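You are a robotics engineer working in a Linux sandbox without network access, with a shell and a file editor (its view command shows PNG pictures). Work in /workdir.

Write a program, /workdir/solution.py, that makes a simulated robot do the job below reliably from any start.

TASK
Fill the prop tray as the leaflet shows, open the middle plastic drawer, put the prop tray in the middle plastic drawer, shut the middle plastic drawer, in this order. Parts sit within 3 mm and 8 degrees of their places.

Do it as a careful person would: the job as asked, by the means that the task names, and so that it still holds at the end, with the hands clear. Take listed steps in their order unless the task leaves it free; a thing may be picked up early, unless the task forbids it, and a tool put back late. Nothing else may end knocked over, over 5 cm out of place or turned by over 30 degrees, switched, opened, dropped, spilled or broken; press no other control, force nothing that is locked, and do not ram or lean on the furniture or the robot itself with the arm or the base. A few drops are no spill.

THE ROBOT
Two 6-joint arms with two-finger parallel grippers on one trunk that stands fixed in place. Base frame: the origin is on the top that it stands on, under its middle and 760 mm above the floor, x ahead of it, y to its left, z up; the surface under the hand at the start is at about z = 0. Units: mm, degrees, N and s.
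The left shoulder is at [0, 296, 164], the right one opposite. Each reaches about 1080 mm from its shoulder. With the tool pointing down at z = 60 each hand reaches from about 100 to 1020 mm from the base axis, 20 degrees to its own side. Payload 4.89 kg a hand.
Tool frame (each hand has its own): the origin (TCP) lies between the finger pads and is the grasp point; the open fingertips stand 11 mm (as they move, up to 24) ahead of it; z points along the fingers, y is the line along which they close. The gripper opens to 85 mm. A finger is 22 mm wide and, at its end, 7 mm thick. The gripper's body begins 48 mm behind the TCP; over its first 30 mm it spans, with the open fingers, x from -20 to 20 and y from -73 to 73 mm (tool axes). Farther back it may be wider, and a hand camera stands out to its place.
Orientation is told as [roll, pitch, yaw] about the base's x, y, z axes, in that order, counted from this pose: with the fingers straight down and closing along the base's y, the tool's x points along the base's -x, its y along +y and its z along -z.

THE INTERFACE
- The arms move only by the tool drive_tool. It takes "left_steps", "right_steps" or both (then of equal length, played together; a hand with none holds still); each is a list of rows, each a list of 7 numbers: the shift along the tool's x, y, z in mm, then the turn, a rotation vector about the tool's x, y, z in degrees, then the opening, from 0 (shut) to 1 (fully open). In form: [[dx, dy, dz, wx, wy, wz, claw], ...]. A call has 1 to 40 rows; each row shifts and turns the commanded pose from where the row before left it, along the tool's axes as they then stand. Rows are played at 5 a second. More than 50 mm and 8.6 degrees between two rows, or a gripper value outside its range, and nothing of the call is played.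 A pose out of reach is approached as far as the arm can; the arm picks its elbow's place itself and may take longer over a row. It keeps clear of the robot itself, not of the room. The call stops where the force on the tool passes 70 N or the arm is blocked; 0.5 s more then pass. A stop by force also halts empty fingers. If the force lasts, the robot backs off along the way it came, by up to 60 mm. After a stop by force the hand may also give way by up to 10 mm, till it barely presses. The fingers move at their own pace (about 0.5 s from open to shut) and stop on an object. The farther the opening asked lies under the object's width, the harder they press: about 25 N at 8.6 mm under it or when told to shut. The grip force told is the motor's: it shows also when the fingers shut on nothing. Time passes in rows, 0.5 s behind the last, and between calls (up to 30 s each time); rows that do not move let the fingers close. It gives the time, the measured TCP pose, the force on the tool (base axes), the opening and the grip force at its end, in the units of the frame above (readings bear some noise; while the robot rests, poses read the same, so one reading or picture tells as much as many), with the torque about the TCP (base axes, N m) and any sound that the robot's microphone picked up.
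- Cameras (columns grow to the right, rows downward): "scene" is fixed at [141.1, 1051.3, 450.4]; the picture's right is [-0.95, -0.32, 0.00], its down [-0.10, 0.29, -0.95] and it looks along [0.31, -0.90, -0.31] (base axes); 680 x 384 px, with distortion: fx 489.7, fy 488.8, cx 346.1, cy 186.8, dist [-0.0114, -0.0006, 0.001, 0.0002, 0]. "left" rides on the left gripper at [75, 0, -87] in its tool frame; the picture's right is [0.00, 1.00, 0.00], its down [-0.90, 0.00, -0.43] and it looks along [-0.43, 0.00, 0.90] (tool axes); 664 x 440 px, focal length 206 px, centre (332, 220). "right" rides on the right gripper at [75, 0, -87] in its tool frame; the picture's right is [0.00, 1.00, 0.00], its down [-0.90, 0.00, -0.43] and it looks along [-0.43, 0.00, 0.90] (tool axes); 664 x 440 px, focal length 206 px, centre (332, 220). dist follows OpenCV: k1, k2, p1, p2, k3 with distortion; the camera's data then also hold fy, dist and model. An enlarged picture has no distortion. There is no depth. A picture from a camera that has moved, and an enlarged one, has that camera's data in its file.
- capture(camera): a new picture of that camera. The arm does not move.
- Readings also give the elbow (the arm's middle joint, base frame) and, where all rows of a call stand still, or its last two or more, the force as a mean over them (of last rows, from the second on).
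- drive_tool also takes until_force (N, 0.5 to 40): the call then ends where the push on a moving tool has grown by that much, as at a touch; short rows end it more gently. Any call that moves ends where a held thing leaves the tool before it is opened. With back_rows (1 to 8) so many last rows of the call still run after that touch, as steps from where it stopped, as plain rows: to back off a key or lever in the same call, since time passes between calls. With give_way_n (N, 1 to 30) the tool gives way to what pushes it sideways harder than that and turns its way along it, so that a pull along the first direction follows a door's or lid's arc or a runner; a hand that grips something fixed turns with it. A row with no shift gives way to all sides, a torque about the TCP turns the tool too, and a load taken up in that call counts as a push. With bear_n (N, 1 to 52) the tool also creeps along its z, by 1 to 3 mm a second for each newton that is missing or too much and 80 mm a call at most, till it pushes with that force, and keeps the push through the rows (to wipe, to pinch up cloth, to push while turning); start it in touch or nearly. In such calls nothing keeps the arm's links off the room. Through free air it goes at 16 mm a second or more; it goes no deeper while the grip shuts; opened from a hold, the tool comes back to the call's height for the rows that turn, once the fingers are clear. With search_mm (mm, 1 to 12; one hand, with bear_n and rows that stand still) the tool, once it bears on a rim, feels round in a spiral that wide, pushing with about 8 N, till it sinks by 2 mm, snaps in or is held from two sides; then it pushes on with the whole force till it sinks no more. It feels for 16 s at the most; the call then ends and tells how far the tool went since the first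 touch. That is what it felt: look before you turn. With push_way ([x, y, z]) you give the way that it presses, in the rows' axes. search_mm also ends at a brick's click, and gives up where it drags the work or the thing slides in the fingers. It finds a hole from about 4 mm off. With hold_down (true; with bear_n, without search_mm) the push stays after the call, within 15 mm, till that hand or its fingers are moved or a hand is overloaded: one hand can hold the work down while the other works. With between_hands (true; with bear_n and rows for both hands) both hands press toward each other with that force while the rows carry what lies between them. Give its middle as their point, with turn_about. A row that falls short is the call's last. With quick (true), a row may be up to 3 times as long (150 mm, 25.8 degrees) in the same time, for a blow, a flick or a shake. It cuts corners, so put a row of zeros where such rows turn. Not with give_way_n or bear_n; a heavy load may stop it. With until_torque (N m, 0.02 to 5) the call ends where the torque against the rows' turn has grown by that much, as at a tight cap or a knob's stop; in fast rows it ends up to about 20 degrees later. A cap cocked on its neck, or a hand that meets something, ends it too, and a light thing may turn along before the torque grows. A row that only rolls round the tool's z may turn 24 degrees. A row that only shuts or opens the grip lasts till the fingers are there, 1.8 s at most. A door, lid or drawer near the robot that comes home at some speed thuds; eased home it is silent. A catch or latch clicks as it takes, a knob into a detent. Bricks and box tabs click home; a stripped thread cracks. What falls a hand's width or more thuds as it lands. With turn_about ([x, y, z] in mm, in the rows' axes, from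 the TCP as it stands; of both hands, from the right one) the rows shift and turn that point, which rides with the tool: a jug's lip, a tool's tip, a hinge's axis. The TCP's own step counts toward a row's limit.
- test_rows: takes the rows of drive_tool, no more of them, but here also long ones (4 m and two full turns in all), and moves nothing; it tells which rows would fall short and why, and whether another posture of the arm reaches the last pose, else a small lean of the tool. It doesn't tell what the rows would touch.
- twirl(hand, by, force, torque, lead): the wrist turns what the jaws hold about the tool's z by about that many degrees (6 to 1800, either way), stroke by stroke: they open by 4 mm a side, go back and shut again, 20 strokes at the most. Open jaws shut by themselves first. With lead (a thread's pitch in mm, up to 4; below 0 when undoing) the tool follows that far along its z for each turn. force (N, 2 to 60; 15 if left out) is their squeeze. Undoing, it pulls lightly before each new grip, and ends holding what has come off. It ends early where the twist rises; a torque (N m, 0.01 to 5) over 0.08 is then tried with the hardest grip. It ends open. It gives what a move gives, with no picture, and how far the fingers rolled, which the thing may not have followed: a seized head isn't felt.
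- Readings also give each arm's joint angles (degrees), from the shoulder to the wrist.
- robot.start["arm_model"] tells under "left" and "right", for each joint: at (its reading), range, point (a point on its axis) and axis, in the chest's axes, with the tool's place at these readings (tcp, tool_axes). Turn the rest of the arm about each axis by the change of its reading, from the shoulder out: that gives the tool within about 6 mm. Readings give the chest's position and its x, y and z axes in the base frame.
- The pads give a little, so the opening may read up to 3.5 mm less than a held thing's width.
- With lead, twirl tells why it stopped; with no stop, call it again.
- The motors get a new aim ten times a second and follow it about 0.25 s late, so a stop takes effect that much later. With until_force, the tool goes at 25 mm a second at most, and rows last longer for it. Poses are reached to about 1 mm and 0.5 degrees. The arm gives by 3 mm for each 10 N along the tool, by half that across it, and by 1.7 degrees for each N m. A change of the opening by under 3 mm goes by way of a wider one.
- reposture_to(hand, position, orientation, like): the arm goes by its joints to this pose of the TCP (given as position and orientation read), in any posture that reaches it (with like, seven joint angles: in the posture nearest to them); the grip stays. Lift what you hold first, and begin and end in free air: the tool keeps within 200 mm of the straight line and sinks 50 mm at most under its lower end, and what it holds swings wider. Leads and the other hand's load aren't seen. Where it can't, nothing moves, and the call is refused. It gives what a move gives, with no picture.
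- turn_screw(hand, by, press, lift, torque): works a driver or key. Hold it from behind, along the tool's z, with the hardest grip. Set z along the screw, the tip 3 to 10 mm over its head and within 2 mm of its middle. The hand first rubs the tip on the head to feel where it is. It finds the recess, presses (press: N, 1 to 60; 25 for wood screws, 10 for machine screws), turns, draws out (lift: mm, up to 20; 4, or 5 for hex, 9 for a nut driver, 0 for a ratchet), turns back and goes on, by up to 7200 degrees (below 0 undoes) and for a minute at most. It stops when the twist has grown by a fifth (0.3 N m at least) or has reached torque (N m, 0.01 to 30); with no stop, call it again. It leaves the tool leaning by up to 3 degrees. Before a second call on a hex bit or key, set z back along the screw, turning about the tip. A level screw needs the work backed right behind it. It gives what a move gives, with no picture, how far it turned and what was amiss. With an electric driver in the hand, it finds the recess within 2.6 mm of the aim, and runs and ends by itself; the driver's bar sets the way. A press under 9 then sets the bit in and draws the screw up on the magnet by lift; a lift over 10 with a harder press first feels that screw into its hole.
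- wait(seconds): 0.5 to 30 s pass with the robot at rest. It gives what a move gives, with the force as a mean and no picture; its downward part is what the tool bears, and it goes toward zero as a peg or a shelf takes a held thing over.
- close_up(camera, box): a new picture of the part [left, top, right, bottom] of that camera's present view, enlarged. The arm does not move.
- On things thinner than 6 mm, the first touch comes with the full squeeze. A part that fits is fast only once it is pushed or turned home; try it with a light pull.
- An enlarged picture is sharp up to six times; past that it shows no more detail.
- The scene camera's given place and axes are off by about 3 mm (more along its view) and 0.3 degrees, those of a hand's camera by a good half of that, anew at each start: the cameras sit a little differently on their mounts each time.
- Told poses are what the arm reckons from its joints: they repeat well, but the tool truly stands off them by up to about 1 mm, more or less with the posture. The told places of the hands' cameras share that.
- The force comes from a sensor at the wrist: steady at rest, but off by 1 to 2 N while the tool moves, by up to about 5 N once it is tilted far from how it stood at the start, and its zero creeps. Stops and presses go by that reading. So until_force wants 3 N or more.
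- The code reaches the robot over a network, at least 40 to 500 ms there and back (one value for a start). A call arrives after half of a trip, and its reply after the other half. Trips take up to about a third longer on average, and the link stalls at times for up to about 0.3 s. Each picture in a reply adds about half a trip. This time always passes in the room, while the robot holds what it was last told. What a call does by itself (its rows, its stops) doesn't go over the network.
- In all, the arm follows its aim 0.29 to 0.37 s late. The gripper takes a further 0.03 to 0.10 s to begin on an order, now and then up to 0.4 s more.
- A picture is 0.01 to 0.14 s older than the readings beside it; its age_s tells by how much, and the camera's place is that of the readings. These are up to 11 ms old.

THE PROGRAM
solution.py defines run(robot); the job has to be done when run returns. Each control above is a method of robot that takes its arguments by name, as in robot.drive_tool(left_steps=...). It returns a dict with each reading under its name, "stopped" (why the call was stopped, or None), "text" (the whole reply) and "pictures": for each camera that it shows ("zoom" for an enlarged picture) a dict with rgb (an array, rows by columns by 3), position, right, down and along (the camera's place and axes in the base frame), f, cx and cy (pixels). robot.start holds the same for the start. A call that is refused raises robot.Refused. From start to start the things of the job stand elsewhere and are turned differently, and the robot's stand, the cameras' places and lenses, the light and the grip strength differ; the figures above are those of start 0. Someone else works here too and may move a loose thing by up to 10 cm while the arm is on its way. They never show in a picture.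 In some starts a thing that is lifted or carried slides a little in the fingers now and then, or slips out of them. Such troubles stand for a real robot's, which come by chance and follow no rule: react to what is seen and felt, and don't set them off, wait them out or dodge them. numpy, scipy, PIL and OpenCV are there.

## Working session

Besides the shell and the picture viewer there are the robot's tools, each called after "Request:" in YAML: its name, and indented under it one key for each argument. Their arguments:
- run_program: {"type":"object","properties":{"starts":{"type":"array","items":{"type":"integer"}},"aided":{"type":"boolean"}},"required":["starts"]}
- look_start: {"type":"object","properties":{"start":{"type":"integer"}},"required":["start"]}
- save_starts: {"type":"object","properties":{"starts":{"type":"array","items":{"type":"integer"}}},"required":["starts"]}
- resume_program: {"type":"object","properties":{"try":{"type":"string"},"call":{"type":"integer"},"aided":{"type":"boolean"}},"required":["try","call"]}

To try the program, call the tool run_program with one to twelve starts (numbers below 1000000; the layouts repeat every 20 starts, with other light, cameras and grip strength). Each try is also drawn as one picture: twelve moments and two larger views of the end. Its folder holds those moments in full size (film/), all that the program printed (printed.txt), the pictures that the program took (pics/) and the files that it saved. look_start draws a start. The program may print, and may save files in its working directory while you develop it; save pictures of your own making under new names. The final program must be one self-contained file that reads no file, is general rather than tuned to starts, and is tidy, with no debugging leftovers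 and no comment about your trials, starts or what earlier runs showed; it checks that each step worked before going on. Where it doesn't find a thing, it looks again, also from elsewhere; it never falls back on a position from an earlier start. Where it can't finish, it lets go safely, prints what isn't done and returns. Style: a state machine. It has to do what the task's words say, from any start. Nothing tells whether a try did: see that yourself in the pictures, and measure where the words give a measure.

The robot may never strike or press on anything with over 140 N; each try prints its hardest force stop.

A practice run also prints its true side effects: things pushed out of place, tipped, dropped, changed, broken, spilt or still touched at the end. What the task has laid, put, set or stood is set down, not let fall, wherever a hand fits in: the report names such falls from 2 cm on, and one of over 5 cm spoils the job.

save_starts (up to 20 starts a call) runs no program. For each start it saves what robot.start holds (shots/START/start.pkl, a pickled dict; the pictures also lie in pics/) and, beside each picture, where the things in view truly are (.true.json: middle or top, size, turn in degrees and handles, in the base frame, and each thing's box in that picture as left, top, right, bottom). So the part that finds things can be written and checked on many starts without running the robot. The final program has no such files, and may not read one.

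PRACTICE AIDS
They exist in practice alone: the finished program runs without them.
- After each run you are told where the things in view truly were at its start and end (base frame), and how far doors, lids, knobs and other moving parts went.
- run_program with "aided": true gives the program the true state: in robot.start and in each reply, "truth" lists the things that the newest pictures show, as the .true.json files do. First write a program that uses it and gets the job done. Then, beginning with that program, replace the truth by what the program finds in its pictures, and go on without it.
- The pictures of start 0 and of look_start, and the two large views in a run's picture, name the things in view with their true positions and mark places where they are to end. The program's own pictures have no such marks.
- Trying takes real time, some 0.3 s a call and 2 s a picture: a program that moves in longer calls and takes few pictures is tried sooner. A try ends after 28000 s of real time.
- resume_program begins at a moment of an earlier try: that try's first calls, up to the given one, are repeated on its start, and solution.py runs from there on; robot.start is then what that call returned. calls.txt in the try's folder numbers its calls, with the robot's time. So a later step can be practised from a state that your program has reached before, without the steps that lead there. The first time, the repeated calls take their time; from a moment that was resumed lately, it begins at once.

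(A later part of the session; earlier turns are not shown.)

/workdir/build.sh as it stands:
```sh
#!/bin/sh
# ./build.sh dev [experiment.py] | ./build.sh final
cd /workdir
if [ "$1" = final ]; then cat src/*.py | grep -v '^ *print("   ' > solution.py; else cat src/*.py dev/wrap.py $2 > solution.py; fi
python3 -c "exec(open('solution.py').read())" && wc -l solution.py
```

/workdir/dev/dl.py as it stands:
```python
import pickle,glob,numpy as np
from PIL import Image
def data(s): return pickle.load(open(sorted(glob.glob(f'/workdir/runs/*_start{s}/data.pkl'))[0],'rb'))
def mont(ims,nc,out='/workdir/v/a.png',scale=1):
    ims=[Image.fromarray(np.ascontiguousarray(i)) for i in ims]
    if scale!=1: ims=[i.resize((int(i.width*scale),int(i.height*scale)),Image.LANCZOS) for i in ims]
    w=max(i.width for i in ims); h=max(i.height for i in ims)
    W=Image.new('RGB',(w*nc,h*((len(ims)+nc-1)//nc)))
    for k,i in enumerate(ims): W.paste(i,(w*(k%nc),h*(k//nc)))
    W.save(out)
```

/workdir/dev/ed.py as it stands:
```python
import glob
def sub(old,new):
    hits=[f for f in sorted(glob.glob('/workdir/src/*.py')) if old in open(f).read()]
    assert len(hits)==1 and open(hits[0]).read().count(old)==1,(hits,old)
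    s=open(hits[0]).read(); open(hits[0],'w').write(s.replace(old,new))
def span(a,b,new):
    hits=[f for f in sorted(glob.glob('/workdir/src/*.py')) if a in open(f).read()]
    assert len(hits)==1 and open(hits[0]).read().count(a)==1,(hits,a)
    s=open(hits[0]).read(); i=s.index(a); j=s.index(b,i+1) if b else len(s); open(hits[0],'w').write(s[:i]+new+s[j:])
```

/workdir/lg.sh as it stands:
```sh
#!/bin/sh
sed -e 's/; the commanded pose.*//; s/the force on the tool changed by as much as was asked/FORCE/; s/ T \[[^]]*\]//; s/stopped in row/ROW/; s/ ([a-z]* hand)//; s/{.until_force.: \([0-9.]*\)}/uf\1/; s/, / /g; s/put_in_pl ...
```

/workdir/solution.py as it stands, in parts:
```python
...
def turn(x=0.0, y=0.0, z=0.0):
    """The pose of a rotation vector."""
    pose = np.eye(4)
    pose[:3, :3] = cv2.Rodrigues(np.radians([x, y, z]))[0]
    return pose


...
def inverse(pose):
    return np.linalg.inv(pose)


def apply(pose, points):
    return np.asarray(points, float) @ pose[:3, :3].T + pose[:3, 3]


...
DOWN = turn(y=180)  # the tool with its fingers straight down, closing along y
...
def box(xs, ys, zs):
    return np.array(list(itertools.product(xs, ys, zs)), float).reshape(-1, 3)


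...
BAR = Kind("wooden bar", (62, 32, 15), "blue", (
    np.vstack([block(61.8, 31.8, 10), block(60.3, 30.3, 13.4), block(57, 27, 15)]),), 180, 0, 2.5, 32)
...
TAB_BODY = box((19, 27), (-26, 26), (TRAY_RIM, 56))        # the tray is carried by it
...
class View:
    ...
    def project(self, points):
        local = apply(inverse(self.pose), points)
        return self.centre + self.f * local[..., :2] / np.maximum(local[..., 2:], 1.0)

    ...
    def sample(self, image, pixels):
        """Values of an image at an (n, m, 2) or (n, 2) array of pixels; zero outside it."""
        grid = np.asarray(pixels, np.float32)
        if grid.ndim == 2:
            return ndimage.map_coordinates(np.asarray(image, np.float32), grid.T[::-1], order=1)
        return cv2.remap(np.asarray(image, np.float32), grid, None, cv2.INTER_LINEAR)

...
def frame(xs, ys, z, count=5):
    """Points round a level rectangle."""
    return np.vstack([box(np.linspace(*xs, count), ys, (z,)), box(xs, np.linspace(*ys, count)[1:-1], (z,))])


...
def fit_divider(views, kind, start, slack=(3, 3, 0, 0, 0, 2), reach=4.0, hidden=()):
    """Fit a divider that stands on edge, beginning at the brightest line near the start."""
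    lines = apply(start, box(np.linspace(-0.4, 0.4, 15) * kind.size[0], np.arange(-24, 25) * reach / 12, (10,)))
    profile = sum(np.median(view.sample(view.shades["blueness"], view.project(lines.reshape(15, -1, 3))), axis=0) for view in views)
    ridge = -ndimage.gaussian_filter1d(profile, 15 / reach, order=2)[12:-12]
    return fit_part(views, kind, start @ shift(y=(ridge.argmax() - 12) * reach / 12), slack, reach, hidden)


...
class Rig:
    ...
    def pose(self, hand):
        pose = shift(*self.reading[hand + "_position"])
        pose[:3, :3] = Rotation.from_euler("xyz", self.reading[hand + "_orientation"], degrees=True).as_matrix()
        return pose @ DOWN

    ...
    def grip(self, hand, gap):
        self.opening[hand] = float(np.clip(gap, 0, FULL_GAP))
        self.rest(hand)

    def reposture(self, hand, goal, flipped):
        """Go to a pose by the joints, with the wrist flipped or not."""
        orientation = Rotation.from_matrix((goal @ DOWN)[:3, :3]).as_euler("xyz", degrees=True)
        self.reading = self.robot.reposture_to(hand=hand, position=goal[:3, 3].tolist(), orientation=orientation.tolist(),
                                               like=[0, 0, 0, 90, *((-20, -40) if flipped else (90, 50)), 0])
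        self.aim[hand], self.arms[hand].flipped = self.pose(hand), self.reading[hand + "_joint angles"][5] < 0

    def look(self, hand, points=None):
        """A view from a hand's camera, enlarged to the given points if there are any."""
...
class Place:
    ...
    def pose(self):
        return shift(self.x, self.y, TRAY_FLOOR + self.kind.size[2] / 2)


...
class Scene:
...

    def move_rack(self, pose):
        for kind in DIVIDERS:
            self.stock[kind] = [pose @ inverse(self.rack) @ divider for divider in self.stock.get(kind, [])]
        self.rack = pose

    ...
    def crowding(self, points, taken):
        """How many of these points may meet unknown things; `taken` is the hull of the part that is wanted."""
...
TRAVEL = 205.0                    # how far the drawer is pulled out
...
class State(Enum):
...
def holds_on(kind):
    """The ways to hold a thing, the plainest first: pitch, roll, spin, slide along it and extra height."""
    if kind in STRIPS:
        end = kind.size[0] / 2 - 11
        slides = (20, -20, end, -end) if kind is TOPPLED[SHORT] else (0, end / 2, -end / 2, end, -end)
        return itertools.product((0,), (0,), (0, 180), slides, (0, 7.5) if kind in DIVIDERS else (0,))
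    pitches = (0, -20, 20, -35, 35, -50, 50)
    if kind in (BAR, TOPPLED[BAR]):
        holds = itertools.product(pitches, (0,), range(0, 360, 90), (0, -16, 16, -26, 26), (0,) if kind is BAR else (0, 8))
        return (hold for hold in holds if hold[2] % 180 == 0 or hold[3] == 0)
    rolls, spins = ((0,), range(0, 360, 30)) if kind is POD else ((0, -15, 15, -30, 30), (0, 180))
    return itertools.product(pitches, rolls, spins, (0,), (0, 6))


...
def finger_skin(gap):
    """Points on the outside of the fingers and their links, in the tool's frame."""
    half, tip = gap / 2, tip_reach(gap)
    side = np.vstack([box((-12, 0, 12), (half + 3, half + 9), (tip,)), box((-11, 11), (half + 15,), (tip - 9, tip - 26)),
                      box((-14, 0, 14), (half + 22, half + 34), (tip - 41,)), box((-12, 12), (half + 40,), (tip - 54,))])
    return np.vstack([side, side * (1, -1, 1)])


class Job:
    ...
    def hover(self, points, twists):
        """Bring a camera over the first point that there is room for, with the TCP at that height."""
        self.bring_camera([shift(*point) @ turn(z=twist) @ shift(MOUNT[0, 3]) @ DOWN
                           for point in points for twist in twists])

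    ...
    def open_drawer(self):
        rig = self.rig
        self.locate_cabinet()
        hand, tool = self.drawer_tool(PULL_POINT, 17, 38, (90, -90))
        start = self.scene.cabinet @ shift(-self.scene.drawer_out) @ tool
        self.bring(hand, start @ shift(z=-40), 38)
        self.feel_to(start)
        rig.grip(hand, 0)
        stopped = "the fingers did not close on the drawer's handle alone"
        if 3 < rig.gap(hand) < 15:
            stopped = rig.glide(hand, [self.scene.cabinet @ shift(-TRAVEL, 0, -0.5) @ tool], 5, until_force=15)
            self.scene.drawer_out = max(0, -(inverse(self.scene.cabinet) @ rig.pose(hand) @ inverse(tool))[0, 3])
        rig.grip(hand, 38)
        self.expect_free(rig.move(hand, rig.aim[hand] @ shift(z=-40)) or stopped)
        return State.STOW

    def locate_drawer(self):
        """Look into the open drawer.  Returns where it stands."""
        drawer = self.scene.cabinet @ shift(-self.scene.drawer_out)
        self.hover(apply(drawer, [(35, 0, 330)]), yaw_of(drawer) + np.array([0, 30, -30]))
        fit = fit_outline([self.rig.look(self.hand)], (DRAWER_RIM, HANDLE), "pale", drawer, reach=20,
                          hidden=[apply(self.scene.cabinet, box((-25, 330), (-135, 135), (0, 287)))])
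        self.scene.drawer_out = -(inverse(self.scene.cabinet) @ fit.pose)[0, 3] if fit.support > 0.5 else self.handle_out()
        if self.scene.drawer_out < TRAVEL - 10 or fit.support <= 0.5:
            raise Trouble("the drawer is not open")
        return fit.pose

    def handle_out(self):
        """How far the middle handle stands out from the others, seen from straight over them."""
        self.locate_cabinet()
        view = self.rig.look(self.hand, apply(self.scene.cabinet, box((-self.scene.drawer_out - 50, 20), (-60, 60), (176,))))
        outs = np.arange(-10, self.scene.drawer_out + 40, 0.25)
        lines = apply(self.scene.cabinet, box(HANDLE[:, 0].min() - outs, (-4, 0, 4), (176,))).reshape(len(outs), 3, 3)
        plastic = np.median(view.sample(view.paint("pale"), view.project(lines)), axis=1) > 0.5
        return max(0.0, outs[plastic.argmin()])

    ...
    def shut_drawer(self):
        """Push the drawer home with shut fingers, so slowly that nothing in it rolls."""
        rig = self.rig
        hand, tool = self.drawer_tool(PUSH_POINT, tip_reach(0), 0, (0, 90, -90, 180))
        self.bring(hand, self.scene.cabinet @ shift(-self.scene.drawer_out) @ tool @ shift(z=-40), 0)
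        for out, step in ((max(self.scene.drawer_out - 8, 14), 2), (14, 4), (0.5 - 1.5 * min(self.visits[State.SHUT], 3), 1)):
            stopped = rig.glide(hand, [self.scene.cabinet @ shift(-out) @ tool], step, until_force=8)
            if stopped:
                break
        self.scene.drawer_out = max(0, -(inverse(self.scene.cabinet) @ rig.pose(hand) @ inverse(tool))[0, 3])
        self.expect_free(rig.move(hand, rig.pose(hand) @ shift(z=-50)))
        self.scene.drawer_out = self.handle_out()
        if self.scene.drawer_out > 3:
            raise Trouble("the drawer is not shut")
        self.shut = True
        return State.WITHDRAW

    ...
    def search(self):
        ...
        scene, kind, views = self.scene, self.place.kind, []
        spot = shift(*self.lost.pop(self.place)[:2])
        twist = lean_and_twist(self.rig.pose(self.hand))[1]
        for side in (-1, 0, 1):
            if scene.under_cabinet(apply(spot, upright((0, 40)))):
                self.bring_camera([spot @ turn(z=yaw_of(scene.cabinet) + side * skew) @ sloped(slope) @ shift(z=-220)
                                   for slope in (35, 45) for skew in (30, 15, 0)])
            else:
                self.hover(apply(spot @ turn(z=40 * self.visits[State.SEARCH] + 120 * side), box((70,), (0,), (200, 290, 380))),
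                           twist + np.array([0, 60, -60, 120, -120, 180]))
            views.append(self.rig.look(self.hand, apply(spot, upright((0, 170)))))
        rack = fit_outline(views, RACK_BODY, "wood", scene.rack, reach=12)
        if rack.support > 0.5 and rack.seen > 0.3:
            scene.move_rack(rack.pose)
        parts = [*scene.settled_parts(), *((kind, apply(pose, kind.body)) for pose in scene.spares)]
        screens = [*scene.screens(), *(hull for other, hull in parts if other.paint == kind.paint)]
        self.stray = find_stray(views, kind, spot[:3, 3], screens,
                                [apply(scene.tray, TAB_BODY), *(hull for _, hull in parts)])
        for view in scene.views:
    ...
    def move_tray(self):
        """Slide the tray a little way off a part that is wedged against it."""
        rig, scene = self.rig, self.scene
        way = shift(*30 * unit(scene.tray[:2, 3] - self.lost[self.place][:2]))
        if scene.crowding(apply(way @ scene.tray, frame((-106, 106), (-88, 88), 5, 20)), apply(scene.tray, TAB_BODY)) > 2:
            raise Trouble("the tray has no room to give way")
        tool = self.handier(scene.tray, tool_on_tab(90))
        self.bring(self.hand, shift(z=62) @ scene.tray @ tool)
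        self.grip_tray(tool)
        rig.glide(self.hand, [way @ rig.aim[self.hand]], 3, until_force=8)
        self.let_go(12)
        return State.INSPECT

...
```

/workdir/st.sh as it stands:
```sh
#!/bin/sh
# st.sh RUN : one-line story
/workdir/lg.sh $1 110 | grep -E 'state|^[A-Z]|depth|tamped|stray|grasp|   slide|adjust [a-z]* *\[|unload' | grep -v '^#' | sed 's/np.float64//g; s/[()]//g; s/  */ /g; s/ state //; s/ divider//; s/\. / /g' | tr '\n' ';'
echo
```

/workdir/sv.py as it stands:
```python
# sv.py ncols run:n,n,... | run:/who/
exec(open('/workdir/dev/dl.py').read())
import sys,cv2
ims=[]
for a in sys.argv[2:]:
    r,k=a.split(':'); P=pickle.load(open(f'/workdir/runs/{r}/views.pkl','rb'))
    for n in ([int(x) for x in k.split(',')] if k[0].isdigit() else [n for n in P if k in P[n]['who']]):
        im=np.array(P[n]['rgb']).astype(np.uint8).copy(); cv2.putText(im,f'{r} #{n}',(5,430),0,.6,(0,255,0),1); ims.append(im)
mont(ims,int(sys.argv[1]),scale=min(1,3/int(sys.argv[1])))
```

```bash
cd /workdir && cat > /tmp/e2.py <<'E'
exec(open('/workdir/dev/ed.py').read())
sub('''    profile = sum(np.median(view.sample(view.shades["blueness"], view.project(lines.reshape(15, -1, 3))), axis=0) for view in views)
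''','''    profile = sum(np.median(view.sample(view.shades["blueness"], view.project(lines.reshape(15, -1, 3))), axis=0)
                  for view in views)
''')
sub('''        orientation = Rotation.from_matrix((goal @ DOWN)[:3, :3]).as_euler("xyz", degrees=True)
        self.reading = self.robot.reposture_to(hand=hand, position=goal[:3, 3].tolist(), orientation=orientation.tolist(),
''','''        angles = Rotation.from_matrix((goal @ DOWN)[:3, :3]).as_euler("xyz", degrees=True)
        self.reading = self.robot.reposture_to(hand=hand, position=goal[:3, 3].tolist(), orientation=angles.tolist(),
''')
sub('''        holds = itertools.product(pitches, (0,), range(0, 360, 90), (0, -16, 16, -26, 26), (0,) if kind is BAR else (0, 8))
''','''        heights = (0,) if kind is BAR else (0, 8)
        holds = itertools.product(pitches, (0,), range(0, 360, 90), (0, -16, 16, -26, 26), heights)
''')
sub('''    side = np.vstack([box((-12, 0, 12), (half + 3, half + 9), (tip,)), box((-11, 11), (half + 15,), (tip - 9, tip - 26)),
                      box((-14, 0, 14), (half + 22, half + 34), (tip - 41,)), box((-12, 12), (half + 40,), (tip - 54,))])
''','''    side = np.vstack([box((-12, 0, 12), (half + 3, half + 9), (tip,)),
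                      box((-11, 11), (half + 15,), (tip - 9, tip - 26)),
                      box((-14, 0, 14), (half + 22, half + 34), (tip - 41,)),
                      box((-12, 12), (half + 40,), (tip - 54,))])
''')
sub('''        self.scene.drawer_out = -(inverse(self.scene.cabinet) @ fit.pose)[0, 3] if fit.support > 0.5 else self.handle_out()
        if self.scene.drawer_out < TRAVEL - 10 or fit.support <= 0.5:
''','''        seen = fit.support > 0.5
        self.scene.drawer_out = self.scene.pulled_out(fit.pose) if seen else self.handle_out()
        if self.scene.drawer_out < TRAVEL - 10 or not seen:
''')
sub('''            self.scene.drawer_out = max(0, -(inverse(self.scene.cabinet) @ rig.pose(hand) @ inverse(tool))[0, 3])
        rig.grip(hand, 38)''','''            self.scene.drawer_out = self.scene.pulled_out(rig.pose(hand) @ inverse(tool))
        rig.grip(hand, 38)''')
sub('''        self.scene.drawer_out = max(0, -(inverse(self.scene.cabinet) @ rig.pose(hand) @ inverse(tool))[0, 3])
''','''        self.scene.drawer_out = self.scene.pulled_out(rig.pose(hand) @ inverse(tool))
''')
sub('''    def move_rack(self, pose):''','''    def pulled_out(self, drawer):
        """How far a drawer in this pose is open."""
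        return max(0.0, -(inverse(self.cabinet) @ drawer)[0, 3])

    def move_rack(self, pose):''')
sub('''        view = self.rig.look(self.hand, apply(self.scene.cabinet, box((-self.scene.drawer_out - 50, 20), (-60, 60), (176,))))
        outs = np.arange(-10, self.scene.drawer_out + 40, 0.25)
        lines = apply(self.scene.cabinet, box(''','''        cabinet, expected = self.scene.cabinet, self.scene.drawer_out
        view = self.rig.look(self.hand, apply(cabinet, box((-expected - 50, 20), (-60, 60), (176,))))
        outs = np.arange(-10, expected + 40, 0.25)
        lines = apply(cabinet, box(''')
sub('''        for out, step in ((max(self.scene.drawer_out - 8, 14), 2), (14, 4), (0.5 - 1.5 * min(self.visits[State.SHUT], 3), 1)):
''','''        home = 0.5 - 1.5 * min(self.visits[State.SHUT], 3)
        for out, step in ((max(self.scene.drawer_out - 8, 14), 2), (14, 4), (home, 1)):
''')
sub('''                self.hover(apply(spot @ turn(z=40 * self.visits[State.SEARCH] + 120 * side), box((70,), (0,), (200, 290, 380))),
                           twist + np.array([0, 60, -60, 120, -120, 180]))
''','''                bearing = spot @ turn(z=40 * self.visits[State.SEARCH] + 120 * side)
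                self.hover(apply(bearing, box((70,), (0,), (200, 290, 380))),
                           twist + np.array([0, 60, -60, 120, -120, 180]))
''')
sub('''        if scene.crowding(apply(way @ scene.tray, frame((-106, 106), (-88, 88), 5, 20)), apply(scene.tray, TAB_BODY)) > 2:
''','''        edge = apply(way @ scene.tray, frame((-106, 106), (-88, 88), 5, 20))
        if scene.crowding(edge, apply(scene.tray, TAB_BODY)) > 2:
''')
E
python3 /tmp/e2.py && ./build.sh final && awk 'length>120{print FILENAME": "FNR": "length}' solution.py; python3 -m pyflakes solution.py 2>&1 | head; ./build.sh dev dev/e21.py
```

```text
2042 solution.py
python3.13: No module named pyflakes
2131 solution.py
```

Request:
run_program:
  starts: [60,67,72]
  aided: true

```text
start 60: the program ran to its end; ended at 1066 s after 495 calls; force stops 0; side effects: screwdriver small was pushed out of place; picture: runs/049_start60/film.png
truly, at the start (base frame, mm): prop tray middle [292.0, 22.0, 28.0], turned 170.0 degrees; long divider middle [484.0, 82.0, 22.0], turned -101.0 degrees; long divider middle [528.0, 73.0, 22.0], turned -101.0 degrees; short divider middle [573.0, 64.0, 22.0], turned -101.0 degrees; toy carrot middle [343.0, -284.0, 20.0], turned -3.0 degrees; toy eggplant middle [344.0, -191.0, 16.0], turned 114.0 degrees; toy pepper middle [609.0, -140.0, 22.0], turned -140.0 degrees; toy lemon middle [269.0, -372.0, 25.0], turned -7.0 degrees; flat wooden bar middle [591.0, -305.0, 8.0], turned -85.0 degrees; coffee pod middle [404.0, -492.0, 22.0], turned 163.0 degrees; toy carrot middle [283.0, 416.0, 20.0], turned -27.0 degrees; toy eggplant middle [247.0, 270.0, 16.0], turned 145.0 degrees; toy lemon middle [358.0, 247.0, 25.0], turned 162.0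 degrees; coffee pod middle [423.0, 375.0, 22.0], turned -47.0 degrees; middle plastic drawer middle [730.0, -578.0, 136.0], slid to 0.0 (shut 0.0, open 210.0); middle plastic drawer inside top [709.0, -535.0, 122.0], turned -154.0 degrees
truly, at the end (base frame, mm): prop tray middle [708.0, -534.0, 150.0], turned -154.0 degrees; long divider middle [732.0, -490.0, 136.0], turned -154.0 degrees; long divider middle [757.0, -542.0, 136.0], turned -154.0 degrees; short divider middle [638.0, -537.0, 136.0], turned 26.0 degrees; toy carrot middle [720.0, -464.0, 146.0], turned -154.0 degrees; toy eggplant middle [744.0, -516.0, 142.0], turned -154.0 degrees; toy pepper middle [770.0, -567.0, 149.0], turned -154.0 degrees; toy lemon middle [269.0, -372.0, 25.0], turned -7.0 degrees; flat wooden bar middle [650.0, -562.0, 134.0], turned 27.0 degrees; coffee pod middle [404.0, -492.0, 22.0], turned 163.0 degrees; toy carrot middle [283.0, 416.0, 20.0], turned -27.0 degrees; toy eggplant middle [247.0, 270.0, 16.0], turned 145.0 degrees; toy lemon middle [625.0, -511.0, 152.0], turned -154.0 degrees; coffee pod middle [676.0, -613.0, 149.0], turned -142.0 degrees; middle plastic drawer middle [729.0, -579.0, 136.0], slid to -0.0 (shut 0.0, open 210.0); middle plastic drawer inside top [708.0, -536.0, 122.0], turned -154.0 degrees
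truly, parts that move: middle plastic drawer slides from 0 (shut) to 210 (open) mm: 0 at the start, 0 to 202.4 on the way, -0 at the end; top plastic drawer slides from 0 (shut) to 210 (open) mm: 0 at the start, 0 to 0.2 on the way, 0.2 at the end
PLACE: TEST DROP long divider at row 11 of 15
PICK: the fingers did not close on the long divider
PLACE: stopped in row 15 (left hand): the held thing left the tool
PICK: the short divider has slipped out
PICK: stopped in row 4 (right hand): the held thing left the tool
PLACE: TEST DROP short divider at row 12 of 15
PLACE: stopped in row 4 (left hand): the force on the tool changed by as much as was asked
PLACE: TEST DROP wooden bar at row 8 of 17
The job is done.

start 67: the program ran to its end; ended at 892 s after 433 calls; force stops 0; side effects: none; picture: runs/049_start67/film.png
truly, at the start (base frame, mm): prop tray middle [313.0, 56.0, 28.0], turned 16.0 degrees; long divider middle [480.0, 65.0, 22.0], turned -90.0 degrees; long divider middle [525.0, 65.0, 22.0], turned -90.0 degrees; short divider middle [570.0, 65.0, 22.0], turned -90.0 degrees; toy carrot middle [330.0, -389.0, 20.0], turned -48.0 degrees; toy eggplant middle [249.0, -205.0, 16.0], turned 171.0 degrees; toy pepper middle [603.0, -158.0, 22.0], turned 144.0 degrees; toy lemon middle [321.0, -528.0, 25.0], turned 107.0 degrees; flat wooden bar middle [658.0, 125.0, 8.0], turned 45.0 degrees; coffee pod middle [497.0, -488.0, 22.0], turned 30.0 degrees; toy carrot middle [413.0, 462.0, 20.0], turned -176.0 degrees; toy eggplant middle [305.0, 203.0, 16.0], turned 1.0 degrees; toy lemon middle [297.0, 401.0, 25.0], turned -75.0 degrees; coffee pod middle [483.0, 391.0, 22.0], turned -165.0 degrees; middle plastic drawer middle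 [810.0, -465.0, 136.0], slid to 0.0 (shut 0.0, open 210.0); middle plastic drawer inside top [792.0, -421.0, 122.0], turned -157.0 degrees
truly, at the end (base frame, mm): prop tray middle [405.0, 657.0, 28.0], turned 19.0 degrees; long divider middle [375.0, 617.0, 14.0], turned -161.0 degrees; long divider middle [357.0, 671.0, 14.0], turned -161.0 degrees; short divider middle [420.0, 602.0, 16.0], turned 49.0 degrees; toy carrot middle [330.0, -389.0, 20.0], turned -48.0 degrees; toy eggplant middle [249.0, -205.0, 16.0], turned 171.0 degrees; toy pepper middle [603.0, -158.0, 22.0], turned 144.0 degrees; toy lemon middle [321.0, -528.0, 25.0], turned 107.0 degrees; flat wooden bar middle [658.0, 125.0, 8.0], turned 45.0 degrees; coffee pod middle [497.0, -488.0, 22.0], turned 30.0 degrees; toy carrot middle [413.0, 462.0, 20.0], turned -176.0 degrees; toy eggplant middle [305.0, 203.0, 16.0], turned 1.0 degrees; toy lemon middle [297.0, 401.0, 25.0], turned -75.0 degrees; coffee pod middle [483.0, 391.0, 22.0], turned -165.0 degrees; middle plastic drawer middle [810.0, -465.0, 136.0], slid to 0.0 (shut 0.0, open 210.0); middle plastic drawer inside top [792.0, -421.0, 122.0], turned -157.0 degrees
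truly, parts that move: middle plastic drawer slides from 0 (shut) to 210 (open) mm: 0 at the start, 0 to 0 on the way, 0 at the end
PLACE: TEST DROP long divider at row 6 of 13
PLACE: TEST DROP short divider at row 9 of 13
PLACE: the tray is not where it was
SET_ASIDE: stopped in row 6 (left hand): the force on the tool changed by as much as was asked
PLACE: the tray is not where it was
PLACE: the tray is not where it was
PLACE: the tray is not where it was
PLACE: the tray is not where it was
PLACE: the tray is not where it was
PLACE: the tray is not where it was
PLACE: the tray is not where it was
PLACE: the tray is not where it was
PLACE: the tray is not where it was
PLACE: the tray is not where it was
PLACE: the tray is not where it was
PLACE: the tray is not where it was
Not done: the short divider is not in its place; the eggplant is not in its place; the pepper is not in its place; the carrot is not in its place; the wooden bar is not in its place; the coffee pod is

start 72: the program ran to its end; ended at 984 s after 440 calls; force stops 0; side effects: none; picture: runs/049_start72/film.png
truly, at the start (base frame, mm): prop tray middle [203.0, -91.0, 28.0], turned -132.0 degrees; long divider middle [435.0, -10.0, 22.0], turned -91.0 degrees; long divider middle [480.0, -11.0, 22.0], turned -91.0 degrees; short divider middle [525.0, -11.0, 22.0], turned -91.0 degrees; toy carrot middle [296.0, -373.0, 20.0], turned -12.0 degrees; toy eggplant middle [214.0, -474.0, 16.0], turned 57.0 degrees; toy pepper middle [537.0, -382.0, 22.0], turned -110.0 degrees; toy lemon middle [472.0, -570.0, 25.0], turned 34.0 degrees; flat wooden bar middle [649.0, -392.0, 8.0], turned 5.0 degrees; coffee pod middle [342.0, -480.0, 22.0], turned -53.0 degrees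; toy carrot middle [217.0, 200.0, 20.0], turned -159.0 degrees; toy eggplant middle [425.0, 295.0, 16.0], turned -176.0 degrees; toy lemon middle [295.0, 299.0, 25.0], turned 64.0 degrees; coffee pod middle [418.0, 129.0, 22.0], turned 89.0 degrees; middle plastic drawer middle [741.0, -487.0, 136.0], slid to 0.0 (shut 0.0, open 210.0); middle plastic drawer inside top [704.0, -457.0, 122.0], turned -128.0 degrees
truly, at the end (base frame, mm): prop tray middle [226.0, -110.0, 28.0], turned -137.0 degrees; long divider middle [236.0, -61.0, 14.0], turned -137.0 degrees; long divider middle [275.0, -103.0, 14.0], turned -137.0 degrees; short divider middle [159.0, -133.0, 14.0], turned -137.0 degrees; toy carrot middle [296.0, -373.0, 20.0], turned -12.0 degrees; toy eggplant middle [214.0, -474.0, 16.0], turned 57.0 degrees; toy pepper middle [292.0, -123.0, 26.0], turned -136.0 degrees; toy lemon middle [472.0, -570.0, 25.0], turned 34.0 degrees; flat wooden bar middle [287.0, -71.0, 21.0], turned -135.0 degrees; coffee pod middle [342.0, -480.0, 22.0], turned -53.0 degrees; toy carrot middle [221.0, -45.0, 24.0], turned -135.0 degrees; toy eggplant middle [238.0, -79.0, 20.0], turned -130.0 degrees; toy lemon middle [295.0, 299.0, 25.0], turned 64.0 degrees; coffee pod middle [418.0, 129.0, 22.0], turned 89.0 degrees; middle plastic drawer middle [743.0, -487.0, 136.0], slid to 0.1 (shut 0.0, open 210.0); marker cap middle [403.0, -413.0, 10.0], turned -124.0 degrees
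truly, parts that move: middle plastic drawer slides from 0 (shut) to 210 (open) mm: 0 at the start, 0 to 0.1 on the way, 0.1 at the end
PLACE: TEST DROP long divider at row 9 of 11
PLACE: TEST DROP short divider at row 5 of 12
PICK: no wooden bar is in sight and in reach
DRAW_OUT: the wooden bar lies too far under the cabinet
PLACE: TEST DROP wooden bar at row 12 of 15
SLIDE_CLEAR: something is in the way of the fingertips
SLIDE_CLEAR: something is in the way of the fingertips
SLIDE_CLEAR: something is in the way of the fingertips
UNLOAD: stopped in row 6 (right hand): the force on the tool changed by as much as was asked
SLIDE_CLEAR: something is in the way of the fingertips
SLIDE_CLEAR: something is in the way of the fingertips
SLIDE_CLEAR: something is in the way of the fingertips
Not done: the eggplant is not in its place; the carrot is not in its place; the wooden bar is not in its place; the coffee pod is not in its place; the lemon is not in its place; the tray is not in th
```

```bash
cd /workdir && ./st.sh 049_start67 | cut -c400-1500; ./lg.sh 049_start67 260 | grep -v '^     off' | awk '/TEST DROP short/{f=1} f' | sed -n 1,62p | sed 's/experiment\///; s/\/spoiled//'
```

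```text
stray [1.05 3 463.3 37.1 13.5];PICK; grasp long right 162 False 40 [463 37 14.] [-50 0 23.];HAND_OVER;SET_ASIDE;PICK; grasp long left 7 True 23 [ 355 -120 10.] [-0 0 20.];PLACE; depth 0.1 0;INSPECT;PICK; grasp long left 3 True 23 [479 66 22.] [-0 0 20.];PLACE; depth -0.1 0;INSPECT;PICK; grasp short left 7 True 23 [569 66 22.] [-0 0 20.];PLACE;PLACE: TEST DROP short at row 9 of 13;RECOVER;INSPECT;SEARCH; stray [1.0 3 340.8 0.3 23.5];PICK;SLIDE_CLEAR; slide 10 81 [0 0.];INSPECT;SEARCH; stray [1.05 20 272.7 -45.4 10.0];PICK; grasp short left 2 True 23 [273 -45 10.] [-0 0 20.];PLACE;PLACE: the tray is not where it was;RECOVER;SET_ASIDE;SET_ASIDE: ROW 6: FORCE;RECOVER;SET_ASIDE;PICK; grasp short left 9 True 23 [325 540 10.] [-0 0 20.];PLACE;PLACE: the tray is not where it was;RECOVER;SET_ASIDE;PICK; grasp short left 7 True 23 [370 555 10.] [-0 0 20.];PLACE;PLACE: the tray is not where it was;RECOVER;SET_ASIDE;PICK; grasp short left 7 True 23 [370 555 10.] [-0 0 20.];PLACE;PLACE: the tray is not where it was;RECOVER;SET_ASIDE;PICK; grasp short left 7 True 23 [370 555 10.] [-0 0 20.];PLACE;P
PLACE: TEST DROP short divider at row 9 of 13
   state RECOVER
#167 359.7 recover/grip l n2  [369.0 67.3 156.5] [0.2 -0.1 19.8] F [-0.3 -0.6 -0.1] gap 7.9 0.1 
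#168 362.5 recover/glide l n8 uf15 [368.9 67.1 197.0] [0.1 -0.1 19.8] F [-0.3 -0.3 -0.6] gap 7.9 0.1 
   state INSPECT
#169 364.2 inspect/go_over_tray/bring/grip l n2  [368.9 67.1 196.9] [0.2 -0.1 19.8] F [-0.2 -0.1 -1.0] gap 85.2 0.1 
#170 365.8 inspect/go_over_tray/bring/travel l n4  [357.7 71.7 160.1] [-0.2 -0.2 19.8] F [-0.3 0.0 0.0] gap 85.2 0.1 
#171 pic inspect/locate_tray ('short divider' [339.0 0.0 24.0] 51.0 90)
   tray [-0.35  0.06 -0.01  0.99  1.  ]
   sits long divider [ 0.09 -0.69  0.09  0.99]
   sits long divider [ 0.01 -0.    0.08  0.99]
   state SEARCH
#172 368.4 search/hover/bring_camera/bring/travel l n6  [451.5 23.8 200.4] [-0.2 -0.2 19.8] F [0.0 0.0 -0.5] gap 85.2 0.0 
#173 pic search
#174 371.1 search/hover/bring_camera/bring/travel l n7  [493.6 137.5 199.6] [-0.1 0.1 19.8] F [-0.4 -0.7 -0.6] gap 85.2 0.1 
#175 pic search
#176 373.7 search/hover/bring_camera/bring/travel l n7  [373.7 116.6 199.9] [0.0 0.1 19.8] F [0.2 0.0 -0.4] gap 85.2 0.1 
#177 pic search
   rack [1.12 0.02 0.55 0.65]
   stray [(1.0 3 np.float64(340.8) np.float64(0.3) np.float64(23.5))]
   state PICK
   state SLIDE_CLEAR
   slide 10 81 [0. 0.]
#178 382.5 slide_clear/drag/bring/grip l n2  [373.7 116.6 199.8] [0.0 0.1 19.8] F [0.1 -0.2 -0.4] gap 0.0 18.4 
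#179 384.8 slide_clear/drag/bring/travel l n7  [340.2 0.7 109.4] [-0.1 0.2 50.8] F [0.0 0.2 0.0] gap 0.0 19.0 
#180 388.1 slide_clear/drag/touch_down l n12 uf6 [340.8 0.4 51.5] [-0.1 0.2 50.8] F [0.0 -0.2 0.3] gap 0.0 18.7 
#181 390.5 slide_clear/drag/touch_down l n8 {'bear_n': 4.0} [341.0 0.2 48.7] [-0.1 0.2 50.8] F [-1.2 0.5 5.4] gap 0.0 26.2 
#182 393.0 slide_clear/drag l n8 {'bear_n': 5} [342.5 8.8 48.5] [0.1 -0.4 50.8] F [-0.7 -1.5 5.0] gap 0.0 25.6 
#183 394.4 slide_clear/drag l n3  [341.8 9.5 51.9] [0.2 -0.4 50.8] F [-0.2 -0.2 -0.1] gap 0.0 18.2 
#184 396.1 slide_clear/drag l n4  [341.6 9.6 107.3] [0.1 -0.4 50.8] F [0.3 -0.2 -0.7] gap 0.0 18.5 
   state INSPECT
#185 398.0 inspect/go_over_tray/bring/grip l n2  [341.6 9.6 107.0] [0.2 -0.4 50.8] F [0.5 -0.6 -0.3] gap 85.2 0.0 
#186 400.0 inspect/go_over_tray/bring/travel l n6  [343.5 92.6 158.5] [-0.2 0.4 51.2] F [0.0 -0.4 -0.4] gap 85.2 0.1 
#187 pic inspect/locate_tray ('prop tray' [315.0 57.0 28.0] 15.0 0) ('short divider' [334.0 5.0 18.0] 52.0 79)
   tray [-0.07  0.08 -0.    1.    0.92]
   sits long divider [ 0.11 -0.69  0.09  0.99]
   sits long divider [-0.01  0.09  0.15  0.98]
   state SEARCH
#188 402.8 search/hover/bring_camera/bring/travel l n7  [441.8 13.9 199.4] [-0.1 0.3 51.2] F [-0.3 -0.1 0.0] gap 85.2 0.1 
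#189 pic search
#190 405.5 search/hover/bring_camera/bring/travel l n7  [399.8 128.6 199.1] [-0.2 0.4 51.3] F [0.2 -0.5 -0.2] gap 85.2 0.0 
#191 pic search
#192 408.2 search/hover/bring_camera/bring/travel l n7  [321.9 35.0 199.8] [-0.1 0.2 51.3] F [0.0 0.1 -0.2] gap 85.2 0.1 
#193 pic search
   rack [ 2.   -0.    0.58  0.58]
   stray [(1.05 20 np.float64(272.7) np.float64(-45.4) np.float64(10.0))]
   state PICK
   grasp short divider left 2 True 23 [273. -45.  10.] [-0.  0. 20.]
#194 416.4 pick/bring/travel l n8  [273.3 -45.8 100.0] [-0.1 -0.1 15.3] F [-0.2 0.1 0.2] gap 85.2 0.1 
#195 pic pick/sight
   sight [1.07 0.06 0.18 0.95]
#196 418.5 pick l n4  [274.4 -44.9 90.3] [-0.1 -0.1 15.9] F [0.0 0.1 0.1] gap 22.8 0.1 
#197 421.7 pick/feel_to l n12 uf5.0 [273.3 -45.0 30.5] [-0.1 -0.1 15.9] F [0.3 -0.3 0.1] gap 22.8 0.1 
#198 423.4 pick/grip l n2  [273.3 -45.0 30.7] [-0.1 -0.1 15.8] F [-0.1 0.2 0.8] gap 2.9 31.2 
#199 424.8 pick l n2  [273.1 -45.2 42.1] [-0.1 0.2 15.9] F [-0.5 -0.9 -3.2] gap 2.9 31.7 
#200 426.6 pick l n5  [273.6 -45.4 110.4] [0.0 0.2 15.9] F [-0.3 -0.7 -2.5] gap 2.9 31.6 
   state PLACE
#201 428.9 put l n7  [359.0 69.0 160.3] [0.0 0.2 15.9] F [-0.4 -0.7 -2.2] gap 2.9 31.4 
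#202 pic put/locate_tray ('prop tray' [399.0 171.0 156.0] 16.0 1) ('long divider' [368.0 132.0 142.0] -164.0 1) ('long divider' [352.0 187.0 141.0] -164.0 1) ('short divider' [419.0 120.0 146.0] 52.0 78)
   tray [0.27 2.26 1.92 0.03 0.95]
#203 pic put/locate_tray
#204 433.3 put/locate_tray/travel l n13  [421.1 408.6 160.0] [0.0 0.2 15.9] F [-0.1 -0.4 -2.0] gap 3.1 31.0 
```

```bash
cd /workdir && ./st.sh 049_start72 | cut -c900-3500; ls runs/049_start72 runs/049_start72/film
```

```text
0 True 60 [217 200 20.] [16 0 20.];PLACE;INSPECT;ADJUST; adjust pepper [-1.7 -0.8 0.1];INSPECT;PICK;PICK: no wooden bar is in sight and in reach;RECOVER;INSPECT;SEARCH; stray [0.69 15 637.3 -411.8 7.5];PICK;DRAW_OUT;DRAW_OUT: the wooden bar lies too far under the cabinet;RECOVER;INSPECT;SEARCH; stray [0.72 15 636.9 -409.8 7.5];PICK;DRAW_OUT;SEARCH; stray [0.81 15 630.0 -383.3 7.5];PICK;DRAW_OUT;SEARCH; stray [1.02 15 572.2 -347.2 7.5];PICK; grasp wooden bar right 122 False 52 [ 572 -347 8.] [ 9 -0 24.];SET_ASIDE;PICK; grasp wooden bar right 2 True 52 [ 550 -255 8.] [-0 0 26.];PLACE;PLACE: TEST DROP wooden bar at row 12 of 15;RECOVER;INSPECT;SEARCH; stray [0.81 15 245.9 -49.3 19.0];PICK;SLIDE_CLEAR; slide 10 241 [0 0.];SLIDE_CLEAR: something is in the way of the fingertips;RECOVER;INSPECT;SEARCH; stray [0.88 15 254.1 -53.3 19.7];PICK;SLIDE_CLEAR; slide 10 54 [12 0.];SLIDE_CLEAR: something is in the way of the fingertips;RECOVER;INSPECT;SEARCH; stray [0.85 15 261.0 -56.9 19.5];PICK;SLIDE_CLEAR; slide 10 53 [-12 0.];SLIDE_CLEAR: something is in the way of the fingertips;RECOVER;INSPECT;SEARCH; stray [0.8 15 268.6 -62.9 11.5];PICK;SLIDE_CLEAR;UNLOAD; unload pepper;UNLOAD: ROW 6: FORCE;RECOVER;INSPECT;SEARCH; stray [0.81 15 268.0 -62.4 15.2];PICK;SLIDE_CLEAR; slide 10 51 [-25 0.];SLIDE_CLEAR: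 something is in the way of the fingertips;RECOVER;INSPECT;SEARCH; stray [0.76 15 276.0 -67.6 16.7];PICK;SLIDE_CLEAR; slide 10 50 [0 0.];SLIDE_CLEAR: something is in the way of the fingertips;RECOVER;INSPECT;SEARCH; stray [0.8 15 284.1 -74.8 11.5];PICK;SLIDE_CLEAR; slide 10 45 [12 0.];SLIDE_CLEAR: something is in the way of the fingertips;RECOVER;INSPECT;SEARCH; stray [0.8 15 287.5 -71.6 14.7];WITHDRAW;Not done: the eggplant is not in its place; the carrot is not in its place; the wooden bar is not in its place;
runs/049_start72:
calls.txt
film
film.png
log.txt
pics
printed.txt
solution.py
views.pkl

runs/049_start72/film:
00_0s.png
01_36s.png
02_73s.png
03_107s.png
04_154s.png
05_216s.png
06_335s.png
07_474s.png
08_631s.png
09_748s.png
10_876s.png
11_984s.png
```

```bash
cd /workdir && ./lg.sh 049_start72 260 | grep -v '^     off' | awk '/TEST DROP wood/{f=1} f' | grep -E "pic|stray" | head -8 | cut -c1-250; python3 sv.py 3 049_start67:189,191,193 049_start72:$(./lg.sh 049_start72 260 | awk '/TEST DROP wood/{f=1} f' | grep -E "pic.*search" | head -3 | grep -o '^#[0-9]*' | tr -d '#' | paste -sd,)
```

```text
#328 pic experiment/inspect/locate_tray ('long divider' [201.0 -43.0 14.0] -132.0 0) ('long divider' [244.0 -82.0 14.0] -132.0 3) ('toy pepper' [265.0 -103.0 26.0] -132.0 0) ('flat wooden bar' [247.0 -50.0 22.0] -119.0 29) ('toy eggplant' [206.0 -60.
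#330 pic experiment/search
#332 pic experiment/search
#334 pic experiment/search
   stray [(0.81 15 np.float64(245.9) np.float64(-49.3) np.float64(19.0))]
#343 pic experiment/inspect/locate_tray ('prop tray' [199.0 -96.0 28.0] -133.0 0) ('long divider' [207.0 -46.0 14.0] -133.0 0) ('long divider' [248.0 -86.0 14.0] -133.0 3) ('short divider' [134.0 -123.0 14.0] -133.0 0) ('toy pepper' [268.0 -106.0 26.
#345 pic experiment/search
#347 pic experiment/search
```

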